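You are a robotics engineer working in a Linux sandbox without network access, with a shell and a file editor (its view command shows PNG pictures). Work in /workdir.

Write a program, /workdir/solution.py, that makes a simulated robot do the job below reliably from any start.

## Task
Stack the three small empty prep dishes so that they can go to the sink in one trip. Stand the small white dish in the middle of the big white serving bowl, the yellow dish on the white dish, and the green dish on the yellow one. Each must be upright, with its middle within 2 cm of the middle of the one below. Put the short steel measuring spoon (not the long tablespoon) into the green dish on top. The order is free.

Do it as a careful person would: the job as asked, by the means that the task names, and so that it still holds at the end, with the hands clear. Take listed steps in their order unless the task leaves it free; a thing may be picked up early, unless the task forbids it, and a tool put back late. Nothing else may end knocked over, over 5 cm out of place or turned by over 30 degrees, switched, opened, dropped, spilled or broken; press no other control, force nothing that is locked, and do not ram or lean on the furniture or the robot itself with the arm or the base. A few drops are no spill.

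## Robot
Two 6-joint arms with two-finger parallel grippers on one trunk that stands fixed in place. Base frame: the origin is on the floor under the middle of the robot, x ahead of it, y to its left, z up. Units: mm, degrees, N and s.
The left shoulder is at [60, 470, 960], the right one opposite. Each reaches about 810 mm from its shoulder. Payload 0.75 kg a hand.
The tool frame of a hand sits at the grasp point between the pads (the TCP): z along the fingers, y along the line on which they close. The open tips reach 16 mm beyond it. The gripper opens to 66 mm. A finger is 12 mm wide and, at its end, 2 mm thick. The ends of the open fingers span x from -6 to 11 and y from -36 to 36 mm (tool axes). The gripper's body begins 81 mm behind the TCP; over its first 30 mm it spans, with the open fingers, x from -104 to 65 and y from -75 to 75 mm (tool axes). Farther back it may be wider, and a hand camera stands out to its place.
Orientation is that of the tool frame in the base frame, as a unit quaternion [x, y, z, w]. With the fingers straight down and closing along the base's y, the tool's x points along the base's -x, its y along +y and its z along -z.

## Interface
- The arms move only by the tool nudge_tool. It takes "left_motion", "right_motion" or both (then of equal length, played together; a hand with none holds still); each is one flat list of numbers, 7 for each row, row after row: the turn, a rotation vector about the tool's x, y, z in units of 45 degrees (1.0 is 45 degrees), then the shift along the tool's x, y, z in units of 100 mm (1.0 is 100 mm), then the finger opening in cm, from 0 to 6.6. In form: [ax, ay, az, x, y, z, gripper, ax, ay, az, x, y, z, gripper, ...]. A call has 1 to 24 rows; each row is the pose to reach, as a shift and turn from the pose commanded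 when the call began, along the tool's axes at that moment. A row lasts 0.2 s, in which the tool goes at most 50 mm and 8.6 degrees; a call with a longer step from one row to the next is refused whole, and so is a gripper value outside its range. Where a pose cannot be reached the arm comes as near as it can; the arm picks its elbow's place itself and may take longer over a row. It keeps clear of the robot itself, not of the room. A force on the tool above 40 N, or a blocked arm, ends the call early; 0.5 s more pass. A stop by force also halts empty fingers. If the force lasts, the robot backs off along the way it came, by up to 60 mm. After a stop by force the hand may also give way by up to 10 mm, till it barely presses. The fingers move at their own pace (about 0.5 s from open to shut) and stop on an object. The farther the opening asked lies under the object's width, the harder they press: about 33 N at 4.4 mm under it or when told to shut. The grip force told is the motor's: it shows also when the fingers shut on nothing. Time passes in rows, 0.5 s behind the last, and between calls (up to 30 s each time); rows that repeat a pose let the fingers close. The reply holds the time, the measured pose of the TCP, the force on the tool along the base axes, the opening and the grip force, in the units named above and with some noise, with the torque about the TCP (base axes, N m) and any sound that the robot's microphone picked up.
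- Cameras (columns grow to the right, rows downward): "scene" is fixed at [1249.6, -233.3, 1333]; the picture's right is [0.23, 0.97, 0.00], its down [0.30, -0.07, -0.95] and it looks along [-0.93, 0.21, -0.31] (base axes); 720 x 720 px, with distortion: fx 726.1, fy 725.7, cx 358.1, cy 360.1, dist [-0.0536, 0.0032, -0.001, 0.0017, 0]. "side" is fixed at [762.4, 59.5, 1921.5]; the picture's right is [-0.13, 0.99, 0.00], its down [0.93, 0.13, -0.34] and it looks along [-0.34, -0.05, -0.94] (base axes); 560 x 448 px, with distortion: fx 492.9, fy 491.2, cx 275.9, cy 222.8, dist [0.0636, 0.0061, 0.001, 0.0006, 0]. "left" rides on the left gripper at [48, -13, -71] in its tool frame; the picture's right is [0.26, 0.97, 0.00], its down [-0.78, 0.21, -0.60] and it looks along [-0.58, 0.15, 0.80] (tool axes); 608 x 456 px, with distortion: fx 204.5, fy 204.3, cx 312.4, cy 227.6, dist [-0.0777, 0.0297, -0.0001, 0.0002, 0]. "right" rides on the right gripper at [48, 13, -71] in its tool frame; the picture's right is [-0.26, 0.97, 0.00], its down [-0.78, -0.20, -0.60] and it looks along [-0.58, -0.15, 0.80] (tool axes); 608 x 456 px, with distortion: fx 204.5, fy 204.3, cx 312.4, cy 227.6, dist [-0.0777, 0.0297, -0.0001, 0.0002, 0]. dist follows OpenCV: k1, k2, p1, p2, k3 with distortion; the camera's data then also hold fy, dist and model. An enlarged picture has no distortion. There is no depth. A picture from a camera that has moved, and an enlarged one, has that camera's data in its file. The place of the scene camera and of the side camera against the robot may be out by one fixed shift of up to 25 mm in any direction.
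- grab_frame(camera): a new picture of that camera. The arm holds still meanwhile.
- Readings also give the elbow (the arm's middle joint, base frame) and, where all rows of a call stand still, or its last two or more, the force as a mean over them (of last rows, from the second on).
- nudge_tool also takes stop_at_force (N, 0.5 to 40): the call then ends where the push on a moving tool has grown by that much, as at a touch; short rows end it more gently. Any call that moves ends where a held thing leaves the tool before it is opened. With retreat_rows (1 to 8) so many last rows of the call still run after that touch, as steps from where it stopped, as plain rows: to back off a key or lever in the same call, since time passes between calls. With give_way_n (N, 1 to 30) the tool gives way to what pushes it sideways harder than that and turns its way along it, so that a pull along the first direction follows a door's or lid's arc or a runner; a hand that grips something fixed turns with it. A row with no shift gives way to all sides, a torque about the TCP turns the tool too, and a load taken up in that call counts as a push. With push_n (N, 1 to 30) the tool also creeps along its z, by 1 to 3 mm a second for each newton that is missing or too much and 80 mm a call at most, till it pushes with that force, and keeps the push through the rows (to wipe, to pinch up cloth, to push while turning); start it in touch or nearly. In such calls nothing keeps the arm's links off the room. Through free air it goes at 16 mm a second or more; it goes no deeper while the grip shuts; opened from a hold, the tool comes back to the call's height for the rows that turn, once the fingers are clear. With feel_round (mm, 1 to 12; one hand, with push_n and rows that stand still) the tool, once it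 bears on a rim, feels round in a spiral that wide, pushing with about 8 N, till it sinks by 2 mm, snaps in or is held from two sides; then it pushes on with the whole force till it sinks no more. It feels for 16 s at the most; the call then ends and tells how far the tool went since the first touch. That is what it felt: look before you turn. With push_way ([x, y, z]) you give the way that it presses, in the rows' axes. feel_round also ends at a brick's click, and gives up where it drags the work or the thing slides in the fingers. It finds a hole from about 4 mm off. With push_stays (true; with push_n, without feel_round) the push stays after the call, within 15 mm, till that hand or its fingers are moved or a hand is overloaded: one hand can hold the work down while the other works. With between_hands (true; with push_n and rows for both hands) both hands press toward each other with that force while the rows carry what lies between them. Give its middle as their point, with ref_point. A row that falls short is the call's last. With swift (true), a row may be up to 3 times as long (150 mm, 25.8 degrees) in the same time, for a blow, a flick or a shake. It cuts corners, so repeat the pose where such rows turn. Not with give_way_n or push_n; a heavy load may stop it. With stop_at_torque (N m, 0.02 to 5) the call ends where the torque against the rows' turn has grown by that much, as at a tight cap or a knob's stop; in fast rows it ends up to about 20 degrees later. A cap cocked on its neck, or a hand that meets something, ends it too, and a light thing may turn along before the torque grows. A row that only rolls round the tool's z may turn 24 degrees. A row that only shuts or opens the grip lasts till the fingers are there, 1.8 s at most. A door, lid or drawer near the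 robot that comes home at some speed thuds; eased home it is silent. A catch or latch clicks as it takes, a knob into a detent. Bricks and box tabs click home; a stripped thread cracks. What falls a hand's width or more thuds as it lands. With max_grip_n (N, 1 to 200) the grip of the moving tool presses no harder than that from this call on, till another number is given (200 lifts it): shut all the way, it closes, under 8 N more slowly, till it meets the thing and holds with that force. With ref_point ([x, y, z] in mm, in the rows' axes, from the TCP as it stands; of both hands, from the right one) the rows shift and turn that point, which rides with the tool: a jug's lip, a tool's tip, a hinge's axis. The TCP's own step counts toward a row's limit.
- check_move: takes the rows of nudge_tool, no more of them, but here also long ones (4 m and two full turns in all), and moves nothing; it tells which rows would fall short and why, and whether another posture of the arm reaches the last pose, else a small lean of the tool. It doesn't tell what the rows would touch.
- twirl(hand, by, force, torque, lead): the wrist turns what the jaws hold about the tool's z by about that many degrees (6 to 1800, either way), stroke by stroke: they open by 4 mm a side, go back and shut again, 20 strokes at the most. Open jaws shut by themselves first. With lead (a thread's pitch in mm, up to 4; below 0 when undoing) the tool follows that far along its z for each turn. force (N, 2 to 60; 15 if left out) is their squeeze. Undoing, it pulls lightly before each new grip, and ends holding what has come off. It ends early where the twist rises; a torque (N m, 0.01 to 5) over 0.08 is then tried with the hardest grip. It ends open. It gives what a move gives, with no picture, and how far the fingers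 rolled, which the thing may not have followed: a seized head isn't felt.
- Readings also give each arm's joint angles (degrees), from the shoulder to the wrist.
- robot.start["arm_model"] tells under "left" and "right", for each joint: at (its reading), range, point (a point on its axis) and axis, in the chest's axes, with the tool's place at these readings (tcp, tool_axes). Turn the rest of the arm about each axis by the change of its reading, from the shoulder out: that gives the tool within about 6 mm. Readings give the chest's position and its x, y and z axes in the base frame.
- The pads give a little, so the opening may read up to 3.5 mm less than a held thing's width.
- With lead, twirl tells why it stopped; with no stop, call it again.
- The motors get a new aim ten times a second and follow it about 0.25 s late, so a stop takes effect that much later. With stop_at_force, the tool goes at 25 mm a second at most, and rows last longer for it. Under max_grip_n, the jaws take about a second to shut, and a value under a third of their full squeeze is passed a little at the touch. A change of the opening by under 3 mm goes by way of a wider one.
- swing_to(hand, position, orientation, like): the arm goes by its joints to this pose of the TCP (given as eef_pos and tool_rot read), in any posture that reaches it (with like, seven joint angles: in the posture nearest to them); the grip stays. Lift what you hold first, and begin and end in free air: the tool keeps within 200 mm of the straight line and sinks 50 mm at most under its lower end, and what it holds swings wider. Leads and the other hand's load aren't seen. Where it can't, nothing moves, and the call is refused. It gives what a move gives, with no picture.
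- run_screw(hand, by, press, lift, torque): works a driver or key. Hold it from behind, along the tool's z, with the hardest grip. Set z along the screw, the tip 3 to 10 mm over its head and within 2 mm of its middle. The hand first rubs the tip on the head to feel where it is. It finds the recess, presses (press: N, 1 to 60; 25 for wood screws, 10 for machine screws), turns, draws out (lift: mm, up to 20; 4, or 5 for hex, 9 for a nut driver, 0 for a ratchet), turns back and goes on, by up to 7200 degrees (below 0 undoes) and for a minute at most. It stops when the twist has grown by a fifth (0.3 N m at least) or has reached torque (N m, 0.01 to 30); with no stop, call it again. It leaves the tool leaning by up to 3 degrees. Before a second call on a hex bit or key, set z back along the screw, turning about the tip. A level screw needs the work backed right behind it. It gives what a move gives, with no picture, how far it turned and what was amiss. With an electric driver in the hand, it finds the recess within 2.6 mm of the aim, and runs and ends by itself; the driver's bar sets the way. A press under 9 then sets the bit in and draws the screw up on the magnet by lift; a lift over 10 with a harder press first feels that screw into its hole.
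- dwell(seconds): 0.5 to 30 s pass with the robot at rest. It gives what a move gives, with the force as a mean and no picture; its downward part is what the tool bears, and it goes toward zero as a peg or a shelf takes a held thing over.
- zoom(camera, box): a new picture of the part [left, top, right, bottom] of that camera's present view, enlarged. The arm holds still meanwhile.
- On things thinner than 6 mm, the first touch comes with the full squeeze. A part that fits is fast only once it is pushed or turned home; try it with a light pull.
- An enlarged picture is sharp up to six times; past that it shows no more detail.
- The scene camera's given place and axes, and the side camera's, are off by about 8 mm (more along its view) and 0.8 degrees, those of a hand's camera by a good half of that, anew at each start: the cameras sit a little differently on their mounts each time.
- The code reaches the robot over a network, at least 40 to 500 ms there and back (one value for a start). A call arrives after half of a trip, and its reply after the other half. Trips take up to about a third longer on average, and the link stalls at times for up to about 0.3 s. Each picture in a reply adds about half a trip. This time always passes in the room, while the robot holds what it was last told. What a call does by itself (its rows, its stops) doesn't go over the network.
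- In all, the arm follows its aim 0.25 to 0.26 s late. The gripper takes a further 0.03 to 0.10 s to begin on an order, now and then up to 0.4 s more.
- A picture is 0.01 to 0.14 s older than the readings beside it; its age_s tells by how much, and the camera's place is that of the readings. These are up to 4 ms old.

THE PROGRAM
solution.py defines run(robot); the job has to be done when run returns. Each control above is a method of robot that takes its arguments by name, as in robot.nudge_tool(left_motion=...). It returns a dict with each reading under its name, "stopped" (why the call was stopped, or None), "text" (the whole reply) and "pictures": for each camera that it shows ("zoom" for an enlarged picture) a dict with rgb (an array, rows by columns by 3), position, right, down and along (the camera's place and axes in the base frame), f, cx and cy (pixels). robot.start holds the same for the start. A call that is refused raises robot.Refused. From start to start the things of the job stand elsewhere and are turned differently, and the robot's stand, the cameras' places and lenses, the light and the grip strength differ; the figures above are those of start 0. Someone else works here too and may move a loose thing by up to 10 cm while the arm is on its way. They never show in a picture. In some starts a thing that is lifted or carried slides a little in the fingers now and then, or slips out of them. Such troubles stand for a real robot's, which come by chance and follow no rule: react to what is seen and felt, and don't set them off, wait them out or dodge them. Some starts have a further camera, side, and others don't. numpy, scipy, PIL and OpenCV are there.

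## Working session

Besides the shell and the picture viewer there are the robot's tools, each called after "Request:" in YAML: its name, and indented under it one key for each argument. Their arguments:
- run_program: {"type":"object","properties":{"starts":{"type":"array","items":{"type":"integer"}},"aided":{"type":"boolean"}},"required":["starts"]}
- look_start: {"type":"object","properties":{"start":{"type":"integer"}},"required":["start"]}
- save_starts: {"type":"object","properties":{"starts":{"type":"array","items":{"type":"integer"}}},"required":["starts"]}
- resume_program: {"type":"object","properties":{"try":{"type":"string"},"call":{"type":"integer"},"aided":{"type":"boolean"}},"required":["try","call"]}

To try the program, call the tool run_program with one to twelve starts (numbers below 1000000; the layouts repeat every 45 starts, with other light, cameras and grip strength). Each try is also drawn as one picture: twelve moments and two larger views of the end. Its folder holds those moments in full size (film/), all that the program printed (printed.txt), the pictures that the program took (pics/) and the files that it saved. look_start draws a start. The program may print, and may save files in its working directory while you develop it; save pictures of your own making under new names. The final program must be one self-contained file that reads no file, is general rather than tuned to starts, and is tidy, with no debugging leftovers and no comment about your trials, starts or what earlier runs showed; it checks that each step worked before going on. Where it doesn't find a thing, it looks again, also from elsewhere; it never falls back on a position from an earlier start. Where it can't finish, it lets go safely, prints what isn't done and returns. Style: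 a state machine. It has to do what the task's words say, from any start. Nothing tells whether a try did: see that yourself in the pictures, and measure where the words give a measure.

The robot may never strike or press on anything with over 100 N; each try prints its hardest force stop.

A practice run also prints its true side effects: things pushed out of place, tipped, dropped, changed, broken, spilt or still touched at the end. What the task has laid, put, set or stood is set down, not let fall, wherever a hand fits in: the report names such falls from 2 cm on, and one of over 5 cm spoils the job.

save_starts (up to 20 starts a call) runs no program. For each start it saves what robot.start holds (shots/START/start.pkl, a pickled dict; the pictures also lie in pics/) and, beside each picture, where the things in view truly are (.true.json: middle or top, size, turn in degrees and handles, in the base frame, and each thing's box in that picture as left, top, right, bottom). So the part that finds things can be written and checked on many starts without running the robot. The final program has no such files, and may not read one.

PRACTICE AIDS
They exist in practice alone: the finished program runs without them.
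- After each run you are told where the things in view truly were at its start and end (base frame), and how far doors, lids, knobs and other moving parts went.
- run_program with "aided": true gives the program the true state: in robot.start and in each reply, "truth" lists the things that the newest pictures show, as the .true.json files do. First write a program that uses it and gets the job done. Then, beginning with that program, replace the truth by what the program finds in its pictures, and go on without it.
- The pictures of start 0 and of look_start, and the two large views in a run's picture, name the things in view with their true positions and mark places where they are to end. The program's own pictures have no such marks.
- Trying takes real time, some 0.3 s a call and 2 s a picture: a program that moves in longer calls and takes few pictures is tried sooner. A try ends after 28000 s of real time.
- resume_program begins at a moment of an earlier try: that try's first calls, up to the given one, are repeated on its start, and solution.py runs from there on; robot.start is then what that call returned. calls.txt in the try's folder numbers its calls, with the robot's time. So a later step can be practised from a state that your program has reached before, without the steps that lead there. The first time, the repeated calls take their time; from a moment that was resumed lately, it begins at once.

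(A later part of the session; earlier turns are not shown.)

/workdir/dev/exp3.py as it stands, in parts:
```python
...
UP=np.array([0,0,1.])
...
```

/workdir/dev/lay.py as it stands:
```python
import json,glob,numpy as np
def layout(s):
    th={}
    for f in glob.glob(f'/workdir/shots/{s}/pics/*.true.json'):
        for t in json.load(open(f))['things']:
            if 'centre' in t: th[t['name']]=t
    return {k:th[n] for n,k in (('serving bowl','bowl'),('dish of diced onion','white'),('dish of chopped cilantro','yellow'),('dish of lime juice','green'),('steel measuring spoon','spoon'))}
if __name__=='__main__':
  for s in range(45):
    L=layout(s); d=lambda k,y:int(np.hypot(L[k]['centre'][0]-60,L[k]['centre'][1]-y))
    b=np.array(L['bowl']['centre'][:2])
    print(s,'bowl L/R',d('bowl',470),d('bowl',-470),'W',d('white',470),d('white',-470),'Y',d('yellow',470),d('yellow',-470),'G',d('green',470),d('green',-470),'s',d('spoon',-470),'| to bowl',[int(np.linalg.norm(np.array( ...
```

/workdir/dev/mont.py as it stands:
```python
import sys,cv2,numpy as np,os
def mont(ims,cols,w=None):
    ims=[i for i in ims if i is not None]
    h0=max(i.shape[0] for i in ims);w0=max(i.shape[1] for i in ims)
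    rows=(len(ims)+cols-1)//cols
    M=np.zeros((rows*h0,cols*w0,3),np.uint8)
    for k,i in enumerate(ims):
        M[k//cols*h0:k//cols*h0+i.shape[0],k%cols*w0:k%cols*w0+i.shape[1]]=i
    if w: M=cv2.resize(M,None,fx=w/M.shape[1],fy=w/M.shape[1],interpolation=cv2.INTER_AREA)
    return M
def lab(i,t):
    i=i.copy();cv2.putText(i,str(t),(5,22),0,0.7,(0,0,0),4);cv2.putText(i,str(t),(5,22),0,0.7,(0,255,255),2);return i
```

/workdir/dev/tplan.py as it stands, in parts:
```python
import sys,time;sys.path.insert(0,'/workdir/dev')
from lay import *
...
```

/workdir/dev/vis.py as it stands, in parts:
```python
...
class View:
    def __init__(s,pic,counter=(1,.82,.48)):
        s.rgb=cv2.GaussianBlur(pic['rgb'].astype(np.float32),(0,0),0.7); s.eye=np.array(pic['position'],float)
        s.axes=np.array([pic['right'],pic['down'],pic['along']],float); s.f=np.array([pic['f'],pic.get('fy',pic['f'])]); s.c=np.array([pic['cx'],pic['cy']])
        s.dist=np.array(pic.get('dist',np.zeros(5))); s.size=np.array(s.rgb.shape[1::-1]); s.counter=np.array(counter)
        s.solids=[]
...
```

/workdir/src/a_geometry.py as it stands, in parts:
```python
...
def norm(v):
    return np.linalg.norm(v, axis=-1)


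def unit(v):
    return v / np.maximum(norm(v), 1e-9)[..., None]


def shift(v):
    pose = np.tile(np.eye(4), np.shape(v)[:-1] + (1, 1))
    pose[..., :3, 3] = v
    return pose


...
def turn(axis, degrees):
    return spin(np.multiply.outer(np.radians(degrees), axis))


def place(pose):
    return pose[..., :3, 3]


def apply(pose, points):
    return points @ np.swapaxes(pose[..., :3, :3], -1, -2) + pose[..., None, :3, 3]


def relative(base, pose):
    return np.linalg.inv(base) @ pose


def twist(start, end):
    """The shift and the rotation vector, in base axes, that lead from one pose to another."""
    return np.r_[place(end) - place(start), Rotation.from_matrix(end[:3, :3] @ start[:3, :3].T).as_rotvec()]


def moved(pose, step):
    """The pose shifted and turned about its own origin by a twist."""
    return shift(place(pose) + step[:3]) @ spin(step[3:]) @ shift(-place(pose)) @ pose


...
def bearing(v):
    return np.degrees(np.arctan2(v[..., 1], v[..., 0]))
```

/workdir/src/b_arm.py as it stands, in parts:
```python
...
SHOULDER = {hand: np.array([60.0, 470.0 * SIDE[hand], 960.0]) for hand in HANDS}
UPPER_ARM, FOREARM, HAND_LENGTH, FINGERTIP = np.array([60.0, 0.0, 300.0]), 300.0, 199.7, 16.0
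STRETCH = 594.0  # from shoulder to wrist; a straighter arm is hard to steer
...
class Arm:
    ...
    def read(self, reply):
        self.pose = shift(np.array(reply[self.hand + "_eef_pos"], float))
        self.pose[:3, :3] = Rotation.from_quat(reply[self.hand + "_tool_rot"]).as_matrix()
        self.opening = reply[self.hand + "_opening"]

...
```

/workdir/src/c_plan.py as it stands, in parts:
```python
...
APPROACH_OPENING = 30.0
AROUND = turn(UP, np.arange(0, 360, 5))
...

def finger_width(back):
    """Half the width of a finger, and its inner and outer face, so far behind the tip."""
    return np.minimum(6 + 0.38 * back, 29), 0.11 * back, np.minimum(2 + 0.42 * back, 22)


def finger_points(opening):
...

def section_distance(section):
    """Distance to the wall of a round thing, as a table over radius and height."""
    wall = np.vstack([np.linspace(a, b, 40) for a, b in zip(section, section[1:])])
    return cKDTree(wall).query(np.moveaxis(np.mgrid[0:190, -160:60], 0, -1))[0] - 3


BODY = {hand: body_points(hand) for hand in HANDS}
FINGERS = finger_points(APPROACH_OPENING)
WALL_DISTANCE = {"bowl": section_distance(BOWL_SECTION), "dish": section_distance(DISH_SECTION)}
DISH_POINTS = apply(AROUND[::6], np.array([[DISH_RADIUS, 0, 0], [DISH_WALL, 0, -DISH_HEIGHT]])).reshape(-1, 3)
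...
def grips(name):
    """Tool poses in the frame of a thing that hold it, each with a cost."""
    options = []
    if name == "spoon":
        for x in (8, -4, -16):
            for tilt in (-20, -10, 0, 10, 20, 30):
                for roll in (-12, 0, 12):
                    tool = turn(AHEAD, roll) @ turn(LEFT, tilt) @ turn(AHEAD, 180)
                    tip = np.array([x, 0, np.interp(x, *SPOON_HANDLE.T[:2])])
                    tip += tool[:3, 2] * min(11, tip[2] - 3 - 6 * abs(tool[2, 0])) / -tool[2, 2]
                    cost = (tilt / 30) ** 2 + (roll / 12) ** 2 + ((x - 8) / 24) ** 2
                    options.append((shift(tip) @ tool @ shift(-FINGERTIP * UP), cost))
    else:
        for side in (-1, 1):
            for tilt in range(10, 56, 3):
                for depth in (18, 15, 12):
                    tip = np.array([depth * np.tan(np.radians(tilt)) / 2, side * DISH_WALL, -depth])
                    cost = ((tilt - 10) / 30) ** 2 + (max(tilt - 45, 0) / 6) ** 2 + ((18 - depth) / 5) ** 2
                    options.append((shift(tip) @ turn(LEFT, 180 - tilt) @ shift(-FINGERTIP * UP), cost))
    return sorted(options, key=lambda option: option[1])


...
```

View /tmp/m1.jpg

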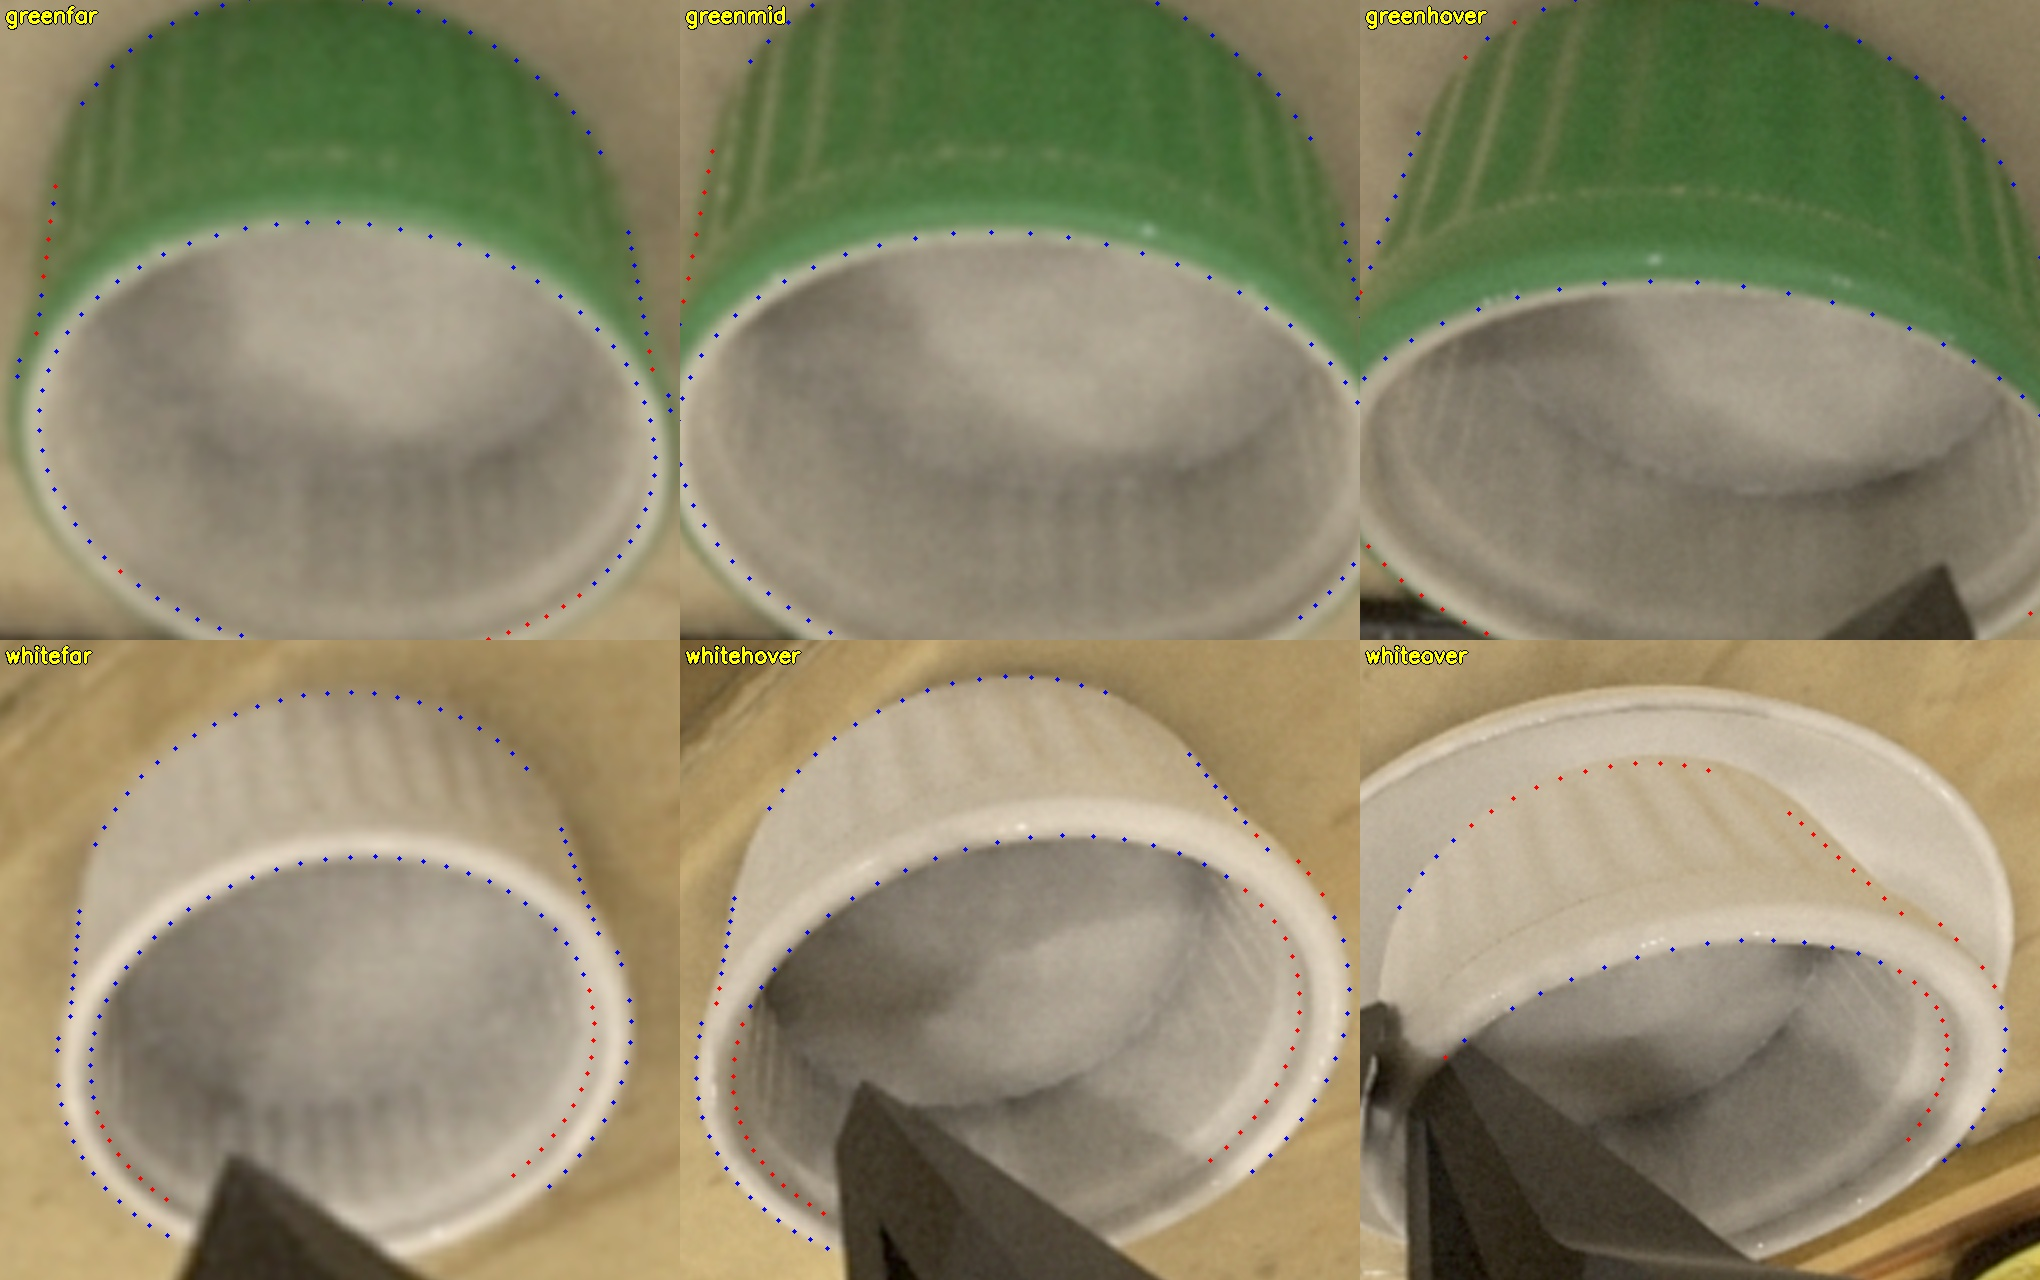

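```bash
cd /workdir; cat > src/d_vision.py <<'E'
# ------------------------------------------------------------------------------------------ vision

# How strongly a step in red, green and blue, and any step in brightness, speaks for an edge of a thing.
EDGE = {"white": (-0.5, -0.5, 1.0, 0.7), "bowl": (-0.5, -0.5, 1.0, 0.4), "yellow": (0.4, 0.4, -0.8, 0.0),
        "green": (-1.3, 0.8, -0.1, 0.0), "bright": (0.4, 0.4, 0.2, 0.0), "dark": (-0.4, -0.4, -0.2, 0.0)}
RIM_ROUNDING, FOOT_RADIUS, SHOULDER_RADIUS, GLAZE_RADIUS = 2.5, 42.5, 43.3, 42.0


def ramp(value, low, high):
    return np.clip((value - low) / (high - low), 0, 1)


class View:
    """A picture with its camera, and a record of what stands in the way."""

    def __init__(self, picture, correction=np.eye(4)):
        self.rgb = cv2.GaussianBlur(np.asarray(picture["rgb"], np.float32), (0, 0), 0.7)
        camera = shift(np.array(picture["position"], float))
        camera[:3, :3] = np.array([picture["right"], picture["down"], picture["along"]]).T
        self.camera = correction @ camera
        self.focal = np.array([picture["f"], picture.get("fy", picture["f"])])
        self.centre = np.array([picture["cx"], picture["cy"]])
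        self.distortion = list(picture.get("dist", np.zeros(5)))[:4]
        self.depth = np.full(self.rgb.shape[:2], 1e5, np.float32)
        self.counter = np.array([1.3, 1.07, 0.63])

    @property
    def eye(self):
        return place(self.camera)

    def project(self, points):
        local = (points - self.eye) @ self.camera[:3, :3]
        x, y = np.moveaxis(np.clip(local[..., :2] / np.maximum(local[..., 2:], 1e-3), -2.5, 2.5), -1, 0)
        k1, k2, p1, p2 = self.distortion
        r = x * x + y * y
        gain = 1 + k1 * np.minimum(r, 4) + k2 * np.minimum(r, 4) ** 2
        return np.stack([x * gain + 2 * p1 * x * y + p2 * (r + 2 * x * x),
                         y * gain + 2 * p2 * x * y + p1 * (r + 2 * y * y)], -1) * self.focal + self.centre

    @staticmethod
    def sample(image, pixels):
        pixels = pixels.astype(np.float32).reshape(len(pixels), -1, 2)
        return cv2.remap(image, pixels[..., 0], pixels[..., 1], cv2.INTER_LINEAR, borderMode=cv2.BORDER_REPLICATE)

    def sees(self, points):
        pixels, size = self.project(points), np.array(self.depth.shape[::-1])
        column, row = np.moveaxis(np.clip(pixels, 0, size - 1).astype(int), -1, 0)
        return ((pixels > 3) & (pixels < size - 4)).all(-1) & (norm(points - self.eye) < self.depth[row, column])

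    def cover(self, points):
        """Note that the convex body with these corners hides what lies behind it."""
        mask = np.zeros(self.depth.shape, np.uint8)
        cv2.fillConvexPoly(mask, cv2.convexHull(self.project(points).astype(np.int32)), 1)
        mask = cv2.dilate(mask, np.ones((7, 7), np.uint8)) > 0
        self.depth[mask] = np.minimum(self.depth[mask], norm(points - self.eye).mean())

    def cover_fingers(self, tool, opening):
        for finger in finger_corners(opening, np.arange(0, 80, 8)):
            for near, far in zip(finger, finger[1:]):
                self.cover(apply(tool, np.vstack([near, far])))


def edge_set(points, tangents, outward, look, keep=slice(None)):
    return np.hstack([points, tangents, outward, np.tile(EDGE[look], (len(points), 1))])[keep]


def outline(name, eye):
    """The edges of a dish or the bowl as seen from eye, in its own frame."""
    distance, height = norm(eye * FLAT), eye[2]
    radial = (turn(UP, bearing(eye) + 2.5) @ AROUND)[:, :3, 0]
    tangent = np.cross(UP, radial)

    def contour(radius, z, toward):
        middle = radial * radius + z * UP
        side = unit(np.cross(tangent, middle - eye))
        side *= np.sign((side * toward).sum(1))[:, None]
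        return middle + RIM_ROUNDING * side, tangent, side

    near = radial @ eye > (BOWL_RADIUS if name == "bowl" else DISH_RADIUS)
    outward = radial - UP * np.where(near, 1, -1)[:, None] * np.sign(height)
    if name == "bowl":
        return edge_set(*contour(BOWL_RADIUS - RIM_ROUNDING, -RIM_ROUNDING, outward), name)
    edges = [edge_set(*contour(FOOT_RADIUS - RIM_ROUNDING, RIM_ROUNDING - DISH_HEIGHT, radial - UP), name,
                      near != (height < -DISH_HEIGHT))]
    if name == "white":
        edges.append(edge_set(*contour(DISH_WALL, -RIM_ROUNDING, radial + UP), name, near != (height > 0)))
        edges.append(edge_set(*contour(DISH_WALL, -RIM_ROUNDING, UP - radial), "bright", near & (height > 5)))
    else:
        inward = UP * np.where(near, 1, -1)[:, None] - radial
        edges.append(edge_set(radial * GLAZE_RADIUS, tangent, inward, name, near | (height > 0.35 * distance)))
    if distance > DISH_RADIUS + 15:
        z = np.r_[-4, -7, np.linspace(-14, 4 - DISH_HEIGHT, 9)]
        radius = np.interp(z, [-DISH_HEIGHT, -10, -8], [FOOT_RADIUS, SHOULDER_RADIUS, DISH_RADIUS])
        for side in (-1, 1):
            normal = turn(UP, bearing(eye) + side * np.degrees(np.arccos(radius / distance)))[:, :3, 0]
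            points = normal * radius[:, None] + z[:, None] * UP
            at_rim = points + (eye - points) * (-z / np.maximum(height - z, 1))[:, None]
            edges.append(edge_set(points, np.tile(UP, (len(z), 1)), normal, name,
                                  (norm(at_rim * FLAT) > DISH_RADIUS - 0.5) | (height < 0)))
    return np.vstack(edges)


def fingertip_outline(view, tool, opening):
    """The edges of both fingertips in the tool frame."""
    edges = []
    for finger in finger_corners(opening, np.array([0, 24])):
        corners = finger.reshape(-1, 3)
        hull = cv2.convexHull(view.project(apply(tool, corners)).astype(np.float32), returnPoints=False)[:, 0]
        for a, b in zip(corners[hull], corners[np.roll(hull, 1)]):
            if max(a[2], b[2]) > FINGERTIP - 1:
                points = a + (b - a) * np.linspace(0.12, 0.88, int(norm(b - a) / 1.5))[:, None]
                edges.append(edge_set(points, 0 * points + b - a, points - corners.mean(0), "dark"))
    return np.vstack(edges)


def edge_offsets(view, pose, edges, reach):
    """Search across each edge: its normal in the picture, the pixels to the best step, and how clear that is."""
    points, tangents, outward = (edges[:, i:i + 3] for i in (0, 3, 6))
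    pixels = view.project(apply(pose, points))
    along = unit(view.project(apply(pose, points + 0.2 * unit(tangents))) - pixels)
    across = along[:, ::-1] * [1, -1]
    across *= np.sign(((view.project(apply(pose, points + 0.2 * unit(outward))) - pixels) * across).sum(1))[:, None]
    steps = np.arange(-reach - 1.5, reach + 1.6, 0.5)
    line = pixels[:, None] + across[:, None] * steps[:, None]
    profile = sum(view.sample(view.rgb, line + along[:, None] * side) for side in (-1.5, 0, 1.5)) / 3
    change = (profile[:, :-4] - profile[:, 4:]) / (profile.mean((1, 2), keepdims=True) + 10)
    response = (change / view.counter * edges[:, None, 9:12]).sum(2) + edges[:, 12:] * np.abs(change.mean(2))
    left, middle, right, steps = response[:, :-2], response[:, 1:-1], response[:, 2:], steps[3:-3]
    peaks = np.maximum(middle, 0) * (middle >= left) * (middle >= right)
    best = np.arange(len(edges)), (peaks * np.exp(-(steps / reach) ** 2)).argmax(1)
    fine = (right - left)[best] / np.maximum((2 * middle - left - right)[best], 1e-6) / 4
    return across, steps[best[1]] + np.clip(fine, -0.5, 0.5), peaks[best] ** 2 / (peaks[best] ** 2 + 0.06 ** 2)


@dataclass
class Sighting:
    pose: np.ndarray
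    quality: float  # the share of the visible outline that lies on an edge in the picture
    score: float


def fit_edges(view, edges_for, guess, doubt, start, reaches=(8, 6, 4, 3, 2, 2)):
    """Move an outline from start onto the picture's edges. doubt: mm and degrees by which guess may be off."""
    stiffness = 1 / np.r_[doubt[:3], np.radians([doubt[3], doubt[3], 0.01])] ** 2
    pose = start
    for reach in reaches:
        edges = edges_for(pose)
        if len(edges) < 14:
            return None
        across, offset, clarity = edge_offsets(view, pose, edges, reach)
        points = apply(pose, edges[:, :3])
        moves = [*np.eye(3), *[np.cross(axis, points - place(pose)) / 50 for axis in np.eye(3)]]
        slopes = np.stack([((view.project(points + 0.1 * move) - view.project(points)) * across).sum(1) for move in moves], 1)
        slopes *= [10, 10, 10, 500, 500, 500]
        back, spread, step = twist(pose, guess), max(reach / 3, 0.6), np.zeros(6)
        for width in (3, 1.5, 1, 1):
            weight = clarity / (1 + ((offset - slopes @ step) / (width * spread)) ** 2) ** 2 / (2 * spread) ** 2
            step = np.linalg.solve(slopes.T * weight @ slopes + np.diag(stiffness), slopes.T * weight @ offset + stiffness * back)
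        pose = moved(pose, step)
    support = (clarity * np.exp(-((offset - slopes @ step) / 1.2) ** 2)).sum()
    return Sighting(pose, support / len(edges), support / (len(edges) + 12) - 0.01 * stiffness @ (back - step) ** 2)


def best_fit(view, edges_for, guess, doubt, step):
    """The best fit from starts all round the guess, so many mm from it."""
    offsets = np.vstack([np.zeros(3), step * np.eye(3), -step * np.eye(3), 1.2 * step * (np.mgrid[:2, :2, :2].reshape(3, -1).T * 2 - 1)])
    fits = [fit_edges(view, edges_for, guess, doubt, shift(offset) @ guess) for offset in offsets]
    return max((fit for fit in fits if fit), key=lambda fit: fit.score, default=Sighting(guess, 0.0, 0.0))


def track(view, name, guess, millimetres=10.0, degrees=4.0):
    """Measure a dish or the bowl near its guessed pose."""
    def edges_for(pose):
        edges = outline(name, place(relative(pose, view.camera)))
        return edges[view.sees(apply(pose, edges[:, :3]))]

    return best_fit(view, edges_for, guess, [millimetres] * 3 + [degrees], min(0.6 * millimetres, 7))


def fingertips(view, tool, opening):
    """Where the picture shows the tool to be."""
    edges = fingertip_outline(view, tool, opening)
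    return best_fit(view, lambda pose: edges, tool, [6, 6, 6, 0.01], 4)


E
python - <<'E'
import re
s=open('/workdir/src/c_plan.py').read()
a=s.index('def finger_width'); b=s.index('def section_distance')
s=s[:a]+'''def finger_corners(opening, behind):
    """For each finger, the four corners of its section at these distances behind the tip."""
    half, inner, outer = np.minimum(5 + 0.38 * behind, 29), 0.11 * behind, np.minimum(2 + 0.42 * behind, 22)
    return np.array([[[x * half, side * (opening / 2 + y), FINGERTIP - behind] for x in (-1, 1) for y in (inner, outer)]
                     for side in (-1, 1)]).transpose(0, 3, 1, 2)


'''+s[b:]
s=s.replace('FINGERS = finger_points(APPROACH_OPENING)','FINGERS = finger_corners(APPROACH_OPENING, np.array([0, 8, 16, 26, 38, 50, 65])).reshape(-1, 3)')
open('/workdir/src/c_plan.py','w').write(s)
E
cat > dev/env.py <<'E'
import sys,time,pickle,json,glob,os;sys.path.insert(0,'/workdir/dev')
from lay import layout
from mont import mont,lab
for f in sorted(glob.glob('/workdir/src/[a-e]_*.py')): exec(compile(open(f).read(),f,'exec'))
np.set_printoptions(suppress=True,precision=1,linewidth=220)
def tpose(k,t):
    c=np.array(t['centre'],float); return shift(c+UP*{'bowl':50,'spoon':-9}.get(k,23))@turn(UP,t['yaw'] if k=='spoon' else 0)
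def poses(s): return {k:tpose(k,t) for k,t in layout(s).items()}
def start(s): return pickle.load(open(f'/workdir/shots/{s}/start.pkl','rb'))
def rpose(r,h):
    p=shift(np.array(r[h+'_eef_pos'],float)); p[:3,:3]=Rotation.from_quat(r[h+'_tool_rot']).as_matrix(); return p
def canvas(v,z=1,g=.75): return cv2.resize((255*(np.clip(v.rgb[...,::-1],0,255)/255)**g).astype(np.uint8),None,fx=z,fy=z,interpolation=cv2.INTER_CUBIC)
def dots(im,v,pose,edges,z=1):
    if len(edges)==0: return im
    a,o,c=edge_offsets(v,pose,edges,2)
    for u,oo,cc in zip(v.project(apply(pose,edges[:,:3])),o,c): cv2.circle(im,tuple(np.round((u+.5)*z-.5).astype(int)),1+(z>2),(255,0,0) if abs(oo)<1 and cc>.4 else (0,0,255),-1)
    return im
def show(im,v,name,pose,z=1):
    e=outline(name,place(relative(pose,v.camera))); return dots(im,v,pose,e[v.sees(apply(pose,e[:,:3]))],z)
E
cat > /tmp/f.py <<'E'
exec(open('/workdir/dev/env.py').read())
ims=[];D={h:[] for h in HANDS}
for s in range(60):
    r=start(s)
    for h in HANDS:
        v=View(r['pictures'][h]); T=rpose(r,h); F=fingertips(v,T,r[h+'_opening']); d=place(relative(T,F.pose)); D[h].append(np.r_[d,F.quality])
        if s<3:
            im=dots(canvas(v,4,.5),v,F.pose,fingertip_outline(v,T,66),4); ims.append(lab(im[560:1200,650:1850],f'{s}{h} {d} {F.quality:.2f}'))
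for h in HANDS:
    d=np.array(D[h]); g=d[:,3]>.6; print(h,g.sum(),d[g].mean(0),d[g].std(0),np.abs(d[g]).max(0),np.sort(d[:,3]*10)[::4])
cv2.imwrite('/tmp/m1.jpg',mont(ims,2,1800))
E
python /tmp/f.py
```

```text
left 9 [3.1 1.5 1.3 0.6] [2.7 2.1 4.2 0. ] [7.7 5.  7.7 0.7] [3.9 4.1 5.2 5.4 5.5 5.6 5.7 5.7 5.8 5.8 5.8 5.9 6.  6.1 6.2]
right 6 [ 4.9  0.3 -2.4  0.6] [2.8 2.9 1.9 0. ] [8.4 4.5 5.3 0.6] [3.9 5.1 5.3 5.5 5.5 5.6 5.6 5.6 5.7 5.7 5.8 5.8 5.9 6.  6.2]
```

View /tmp/m1.jpg

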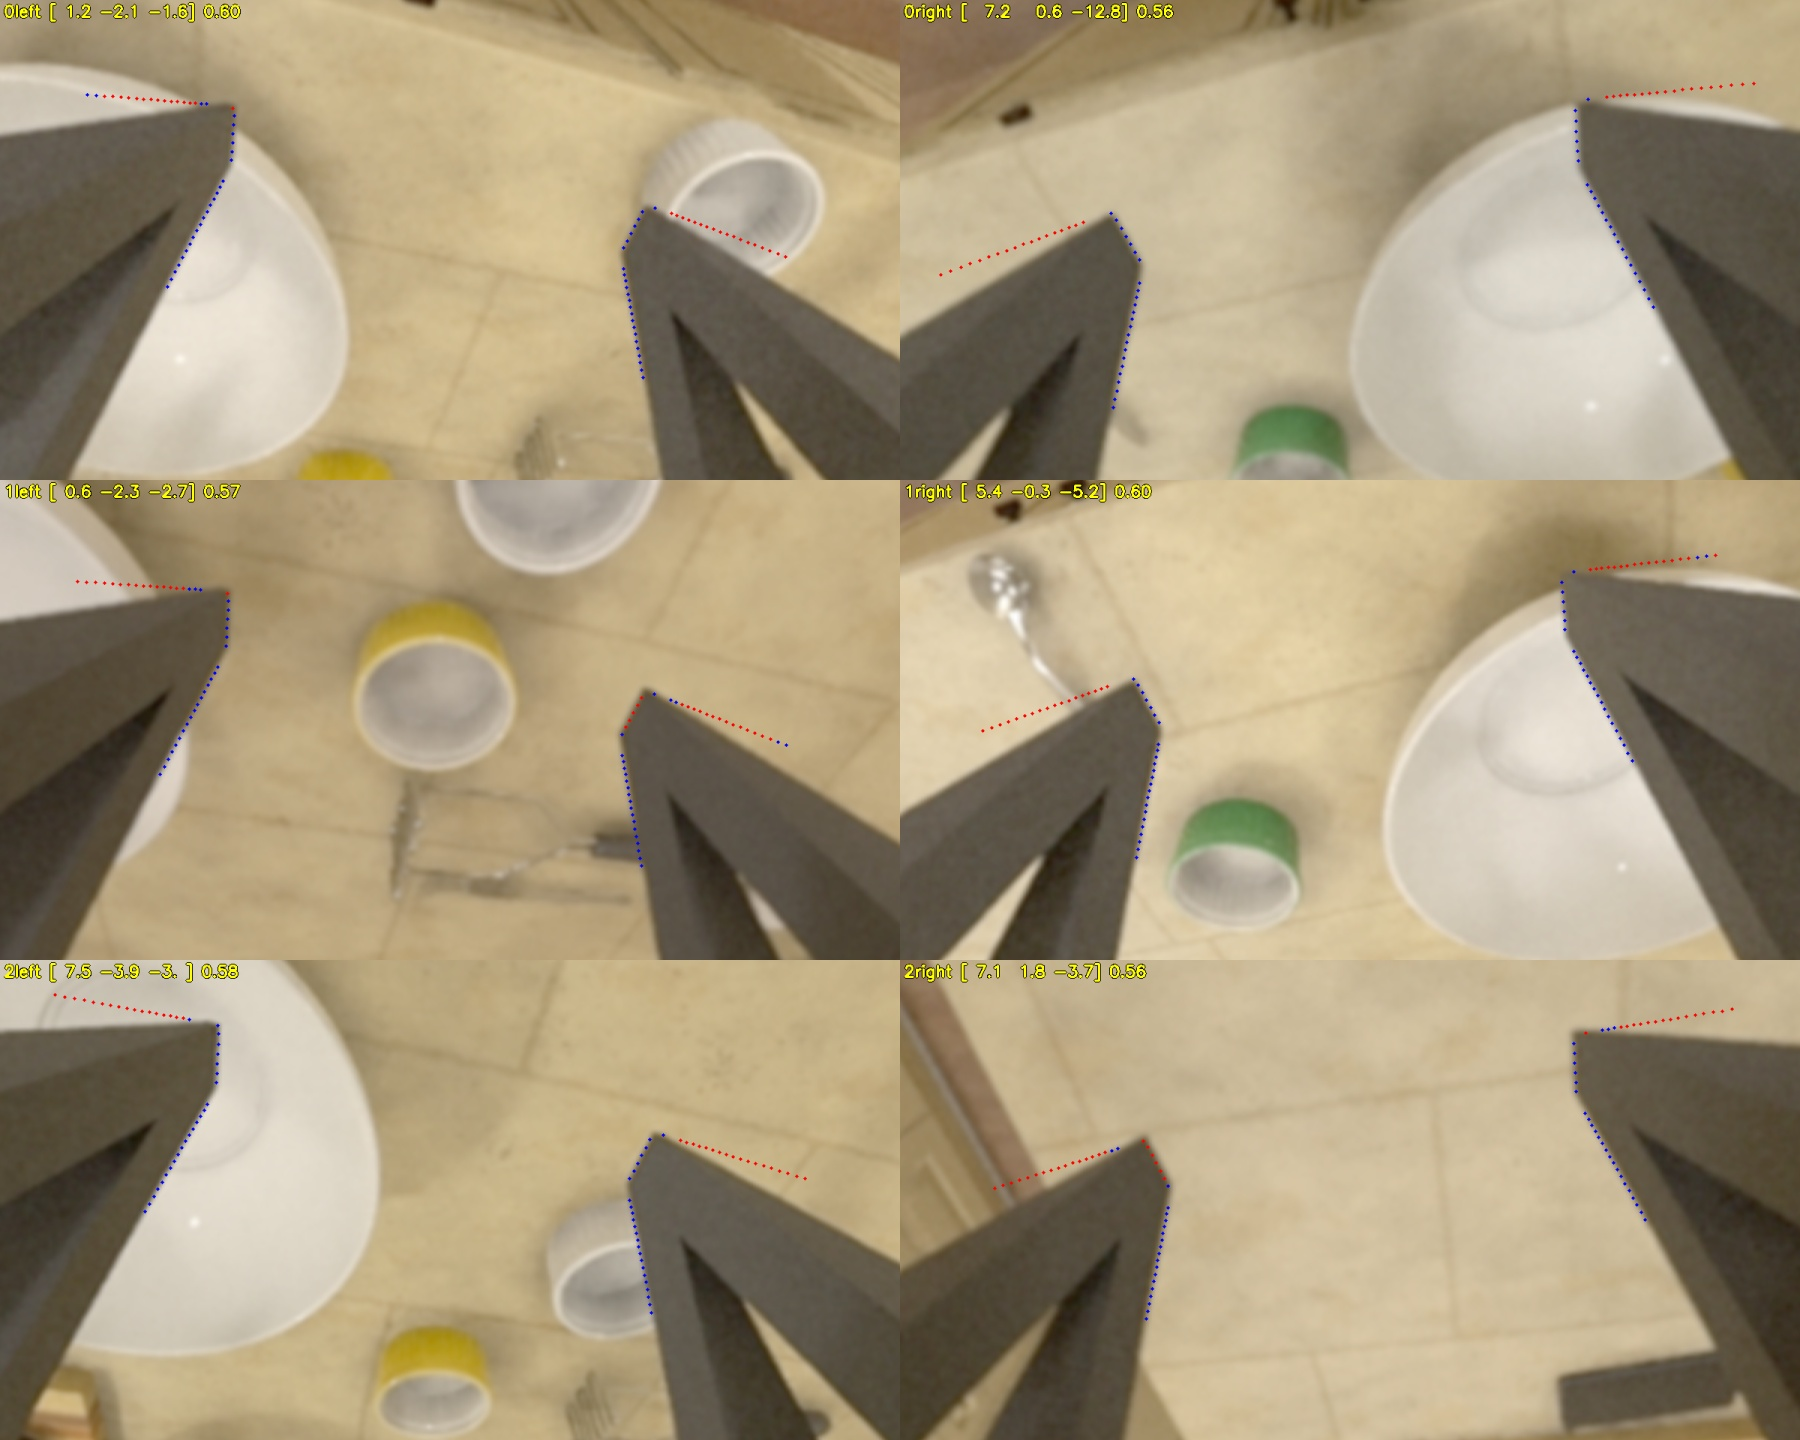

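```bash
cd /workdir; cat > /tmp/f.py <<'E'
exec(open('/workdir/dev/env.py').read())
from scipy.optimize import least_squares
np.set_printoptions(precision=2)
# params: xc, xf, kc, kf, t0, ko, ki, y0, z0
P=np.array([6,-5,.25,.38,2,.3,.11,0,16.])
def corners(P,opening,b):
    xc,xf,kc,kf,t0,ko,ki,y0,z0=P
    return np.array([[[x,side*(opening/2+y0+y),z0-b] for x in (xf-kf*b,xc+kc*b) for y in (ki*b,t0+ko*b)] for side in (-1,1)]).transpose(0,3,1,2)
V=[]
for s in range(60):
    r=start(s)
    for h in HANDS: V.append((View(r['pictures'][h]),rpose(r,h),h))
for it in range(3):
    finger_corners=lambda o,b:corners(P,o,b)
    obs=[];Q=[]
    for v,T,h in V:
        F=fingertips(v,T,66); Q.append(F.quality)
        C=corners(P,66,np.array([0,24])).reshape(2,8,3); rows=[]
        for f in (0,1):
            hull=cv2.convexHull(v.project(apply(T,C[f])).astype(np.float32),returnPoints=False)[:,0]
            for a,b in zip(hull,np.roll(hull,1)):
                if min(a,b)<4 and norm(C[f,a]-C[f,b])>4:
                    for t in np.linspace(.2,.85,5): rows.append((f,a,b,t))
        rows=np.array(rows); f,a,b=rows[:,:3].T.astype(int); t=rows[:,3:]
        pts=C[f,a]*(1-t)+C[f,b]*t; e=edge_set(pts,C[f,b]-C[f,a],pts-C[f].mean(1),'dark')
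        n,o,c=edge_offsets(v,F.pose,e,6); px=v.project(apply(F.pose,pts))+n*o[:,None]
        if F.quality>.5: obs.append((v,T,f,a,b,t,n,px,c*(c>.8),place(relative(T,F.pose)),h))
    def res(p,ret=False):
        C=corners(p,66,np.array([0,24])).reshape(2,8,3); R=[];D=[]
        for v,T,f,a,b,t,n,px,c,d,h in obs:
            pts=C[f,a]*(1-t)+C[f,b]*t
            g=lambda d:((v.project(apply(T,pts+d))-px)*n).sum(1)*c
            r=g(d); J=np.stack([(g(d+e*.1)-r)*10 for e in np.eye(3)],1); w=1/(1+(r/2)**2); x=-np.linalg.lstsq(J*w[:,None],r*w,rcond=None)[0]; R.append(r+J@x); D.append(d+x)
        if ret: return np.array(D),np.concatenate(R)
        return np.r_[np.concatenate(R),np.mean(D,0)*8,(p-[6,-5,.25,.38,2,.3,.11,0,16.])/[4,4,.1,.1,.3,.1,.03,.3,.3]]
    P=least_squares(res,P,loss='soft_l1',f_scale=.5,x_scale=[1,1,.05,.05,1,.05,.05,1,1],max_nfev=8).x; D,R=res(P,True); H=np.array([o[-1] for o in obs])
    print(P,len(obs),'q',np.median(Q),'res',np.median(np.abs(R)),[(D[H==h].mean(0),D[H==h].std(0)) for h in HANDS],np.abs(D).max(0))
print(np.sort(Q)[:12])
E
time python /tmp/f.py
```

```text
[ 5.74 -4.05  0.21  0.35  2.05  0.42  0.09  0.12 17.07] 118 q 0.7957640048476818 res 0.15440125143499395 [(array([ 3.37, -0.17, -1.89]), array([3.57, 3.1 , 5.02])), (array([ 2.47, -0.16, -1.72]), array([3.82, 2.55, 5.24]))] [12.19  7.08 16.79]
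[ 6.36 -3.53  0.2   0.35  2.08  0.45  0.1   0.33 16.17] 118 q 0.9538222161138593 res 0.1593877612617266 [(array([ 2.56,  0.  , -0.38]), array([3.65, 3.11, 4.89])), (array([ 1.54, -0.34,  0.02]), array([3.76, 2.57, 5.05]))] [11.25  7.05 12.43]
[ 6.57 -3.32  0.2   0.35  2.07  0.44  0.1   0.36 15.99] 120 q 0.9535830838219383 res 0.15844358790700513 [(array([ 2.47, -0.12, -0.28]), array([3.77, 3.17, 5.06])), (array([ 1.29, -0.39,  0.26]), array([3.85, 2.56, 5.14]))] [10.97  7.04 12.4 ]
[0.5  0.72 0.73 0.75 0.75 0.76 0.77 0.78 0.79 0.8  0.83 0.83]
real	0m51.352s
user	0m51.531s
sys	0m0.734s
```

```bash
cd /workdir; python - <<'E'
s=open('/workdir/src/c_plan.py').read()
a=s.index('    half, inner, outer = np.minimum(5'); b=s.index('def section_distance')
s=s[:a]+'''    flanks = np.maximum(-1.5 - 0.35 * behind, -29), 8.4 + 0.2 * behind
    faces = 0.35 + 0.1 * behind, np.minimum(2.4 + 0.44 * behind, 23)
    return np.array([[[x, side * (opening / 2 + y), FINGERTIP[2] - behind] for x in flanks for y in faces]
                     for side in (-1, 1)]).transpose(0, 3, 1, 2)


'''+s[b:]
s=s.replace('shift(-FINGERTIP * UP)','shift(-FINGERTIP)')
open('/workdir/src/c_plan.py','w').write(s)
s=open('/workdir/src/b_arm.py').read()
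s=s.replace('UPPER_ARM, FOREARM, HAND_LENGTH, FINGERTIP = np.array([60.0, 0.0, 300.0]), 300.0, 199.7, 16.0','UPPER_ARM, FOREARM, HAND_LENGTH = np.array([60.0, 0.0, 300.0]), 300.0, 199.7\nFINGERTIP = np.array([3.5, 0.0, 16.0])')
open('/workdir/src/b_arm.py','w').write(s)
s=open('/workdir/src/d_vision.py').read()
s=s.replace('> FINGERTIP - 1','> FINGERTIP[2] - 1')
open('/workdir/src/d_vision.py','w').write(s)
E
cat > /tmp/t2.py <<'E'
exec(open('/workdir/dev/env.py').read())
L=pickle.load(open('/workdir/runs/007_start0/log.pkl','rb'))
E={e['tag']:e for e in L if 'pic' in e}
def P4(pr): p=shift(pr[0]); p[:3,:3]=pr[1]; return p
off={}
for t in ('white away','white survey','yellow survey','white far','green away','green survey','green far'):
    e=E[t]; T=P4(e['pose']); F=fingertips(View(e['pic']),T,e['opening']); print(t,e['opening'],place(relative(T,F.pose)),'%.2f'%F.quality)
    if 'survey' in t: off[e['h']]=place(relative(T,F.pose))
def mk(e):
    T=P4(e['pose']); v=View(e['pic'],T@shift(-off[e['h']])@np.linalg.inv(T)); v.cover_fingers(T,e['opening']); return v,T
exec(sys.argv[1] if len(sys.argv)>1 else '')
ims=[]
for k in DISHES:
  for t in ('far','mid','hover','at','lift','over','down20'):
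    e=E[f'{k} {t}']; v,T=mk(e); g=tpose(k,e['T'][k]); t0=time.time(); F=track(v,k,g,12,5); r=relative(T,F.pose)
    s=''
    if t in('over','down20','far'):
        if t!='far': v.cover(apply(F.pose,DISH_POINTS)-(place(F.pose)-v.eye)*0)
        gb=tpose('bowl',e['T']['bowl']); B=track(v,'bowl',gb,12,4); s='bowl q %.2f'%B.quality+str(place(B.pose)-place(gb))+str(np.degrees(B.pose[:2,2]))
    print(k,t,'q %.2f'%F.quality,place(F.pose)-place(g),'tilt',np.degrees(F.pose[:2,2]),'tool',place(r),np.degrees(r[:3,2]),'%.1fs'%(time.time()-t0),s)
    if t in('hover','over','down20'):
        im=canvas(v,1); 
        if t!='hover': show(im,v,'bowl',B.pose)
        ims.append(lab(show(im,mk(e)[0],k,F.pose),k+t))
  e=E[k+' survey']; v,T=mk(e); g=tpose(k,e['T'][k]); F=track(v,k,g,12,4); gb=tpose('bowl',e['T']['bowl']); B=track(v,'bowl',gb,12,4)
  print('  survey q %.2f %.2f'%(F.quality,B.quality),place(F.pose)-place(g),place(B.pose)-place(gb),np.degrees(F.pose[:2,2]),np.degrees(B.pose[:2,2]))
cv2.imwrite('/tmp/m1.jpg',mont(ims,3))
E
python /tmp/t2.py
```

```text
white away 65.6 [-2.9 -1.8 -0.2] 0.91
white survey 65.6 [-3.1 -1.7  0.1] 0.95
yellow survey 66.0 [-3.  -1.9  0.3] 0.93
white far 29.9 [-3.6 -1.5  1. ] 0.96
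green away 66.0 [  1.8   0.5 -11.4] 0.94
green survey 66.0 [  2.3   1.  -11.3] 0.92
green far 29.9 [  1.6   0.6 -10.6] 0.86
white far q 0.94 [-3.8 -3.   7.3] tilt [-1.2  1. ] tool [-47.   73.  163.3] [-13.7  -0.5 -55.6] 0.3s bowl q 0.91[-5.7 -6.5 10.4][0.1 0.5]
white mid q 0.92 [-3.  -1.6  5.6] tilt [-1.1  1. ] tool [-22.7  57.5  71.3] [-12.3  -1.2 -55.9] 0.1s 
white hover q 0.89 [-2.4 -0.6  4.7] tilt [-0.9  0.9] tool [ 3.2 40.7 29.7] [-13.8  -0.2 -55.6] 0.1s 
white at q 0.83 [-1.7  0.   4.1] tilt [-0.9  1.1] tool [-2.5 41.  -5.1] [-13.5  -0.1 -55.7] 0.1s 
white lift q 0.84 [-0.8  0.8  4.1] tilt [2.2 2.4] tool [ 1.3 41.3 -3.8] [-13.2   2.8 -55.7] 0.1s 
white over q 0.52 [-1.   0.1  3.6] tilt [3.2 1.2] tool [ 1.5 41.1 -3.4] [-13.6   3.2 -55.6] 0.2s bowl q 0.79[-2.7 -2.9  5.1][-0.3  1. ]
white down20 q 0.68 [-0.1 -0.5  5. ] tilt [3.2 2.3] tool [ 1.5 41.6 -3.6] [-13.1   3.5 -55.7] 0.2s bowl q 0.70[ 1.1 -1.8  4.5][0.2 0.7]
  survey q 0.78 0.88 [-6.  -2.6  8.9] [-3.7 -4.4  5.6] [-0.4  1.4] [0.1 0.6]
yellow far q 0.91 [-2.1 -0.4  6.1] tilt [-1.7  0.9] tool [ 41.7  58.  162.6] [-41.2  -0.9 -39.8] 0.2s bowl q 0.92[-1.7 -2.6  3.8][-0.1  0. ]
yellow mid q 0.90 [-1.7  0.6  4.9] tilt [-1.3  0.8] tool [26.6 49.7 76. ] [-41.9   0.1 -39. ] 0.1s 
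yellow hover q 0.88 [-1.7  1.2  3.9] tilt [-0.8  0.4] tool [ 9.3 43.9 20.5] [-41.5  -0.5 -39.5] 0.1s 
yellow at q 0.77 [-1.9  1.7  3.7] tilt [-0.5  0.2] tool [-5.6 41.6 -2.9] [-42.3   0.2 -38.7] 0.1s 
yellow lift q 0.79 [-3.   2.6  3.4] tilt [-2.2  2.2] tool [-1.4 39.2 -6.9] [-40.4   0.4 -40.6] 0.1s 
yellow over q 0.89 [-1.6  2.   4. ] tilt [-0.9  3.3] tool [-1.5 39.5 -6.1] [-40.7   0.7 -40.4] 0.2s bowl q 0.91[-1.2 -1.5  5.8][-0.   0.6]
yellow down20 q 0.82 [-1.2  2.   3.5] tilt [-0.6  3. ] tool [-1.2 39.4 -6.2] [-40.3   0.5 -40.7] 0.2s bowl q 0.99[-0.1 -0.2  4. ][-0.3  0.6]
  survey q 0.66 0.90 [-5.8 -2.4  6.7] [-3.8 -4.1  5.4] [0.1 2.5] [0.2 0.7]
green far q 0.80 [-0.3 -4.3  1.8] tilt [-2.3  2. ] tool [ -6.2 -76.3 161.9] [-27.6   3.5 -50.1] 0.2s bowl q 0.95[ -4.5  -3.5 -10.5][-0.8  2.8]
green mid q 0.82 [-0.8 -1.4  1.6] tilt [-1.7  2.1] tool [  4.  -55.   84.7] [-28.7   3.1 -49.5] 0.1s 
green hover q 0.81 [-0.8  0.7  1.3] tilt [-1.3  2.2] tool [  8.2 -43.1  31.1] [-29.1   2.3 -49.3] 0.2s 
green at q 0.84 [-1.   2.6  0.5] tilt [-0.6  2.3] tool [ -6.1 -40.   -0.8] [-29.5   1.9 -49.1] 0.1s 
green lift q 0.81 [-0.1  2.3  1.4] tilt [0.2 2.7] tool [ -2.9 -40.4  -3.5] [-29.    2.4 -49.4] 0.1s 
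green over q 0.82 [-0.  -0.3  1.2] tilt [-2.3  1.6] tool [ -3.4 -40.   -3.5] [-29.    2.6 -49.4] 0.2s bowl q 0.83[ 2.6 -1.3 -0.4][-1.   2.5]
green down20 q 0.75 [-0.  -0.1  1. ] tilt [-2.3  0.6] tool [ -3.1 -40.1  -3.4] [-28.9   2.4 -49.4] 0.2s bowl q 0.97[ 2.6 -2.9  1. ][-1.4  1.9]
  survey q 0.69 0.91 [ 0.  -3.5 -2.1] [ 1.8 -4.7 -0.6] [-1.5  1.4] [-1.3  2.1]
```

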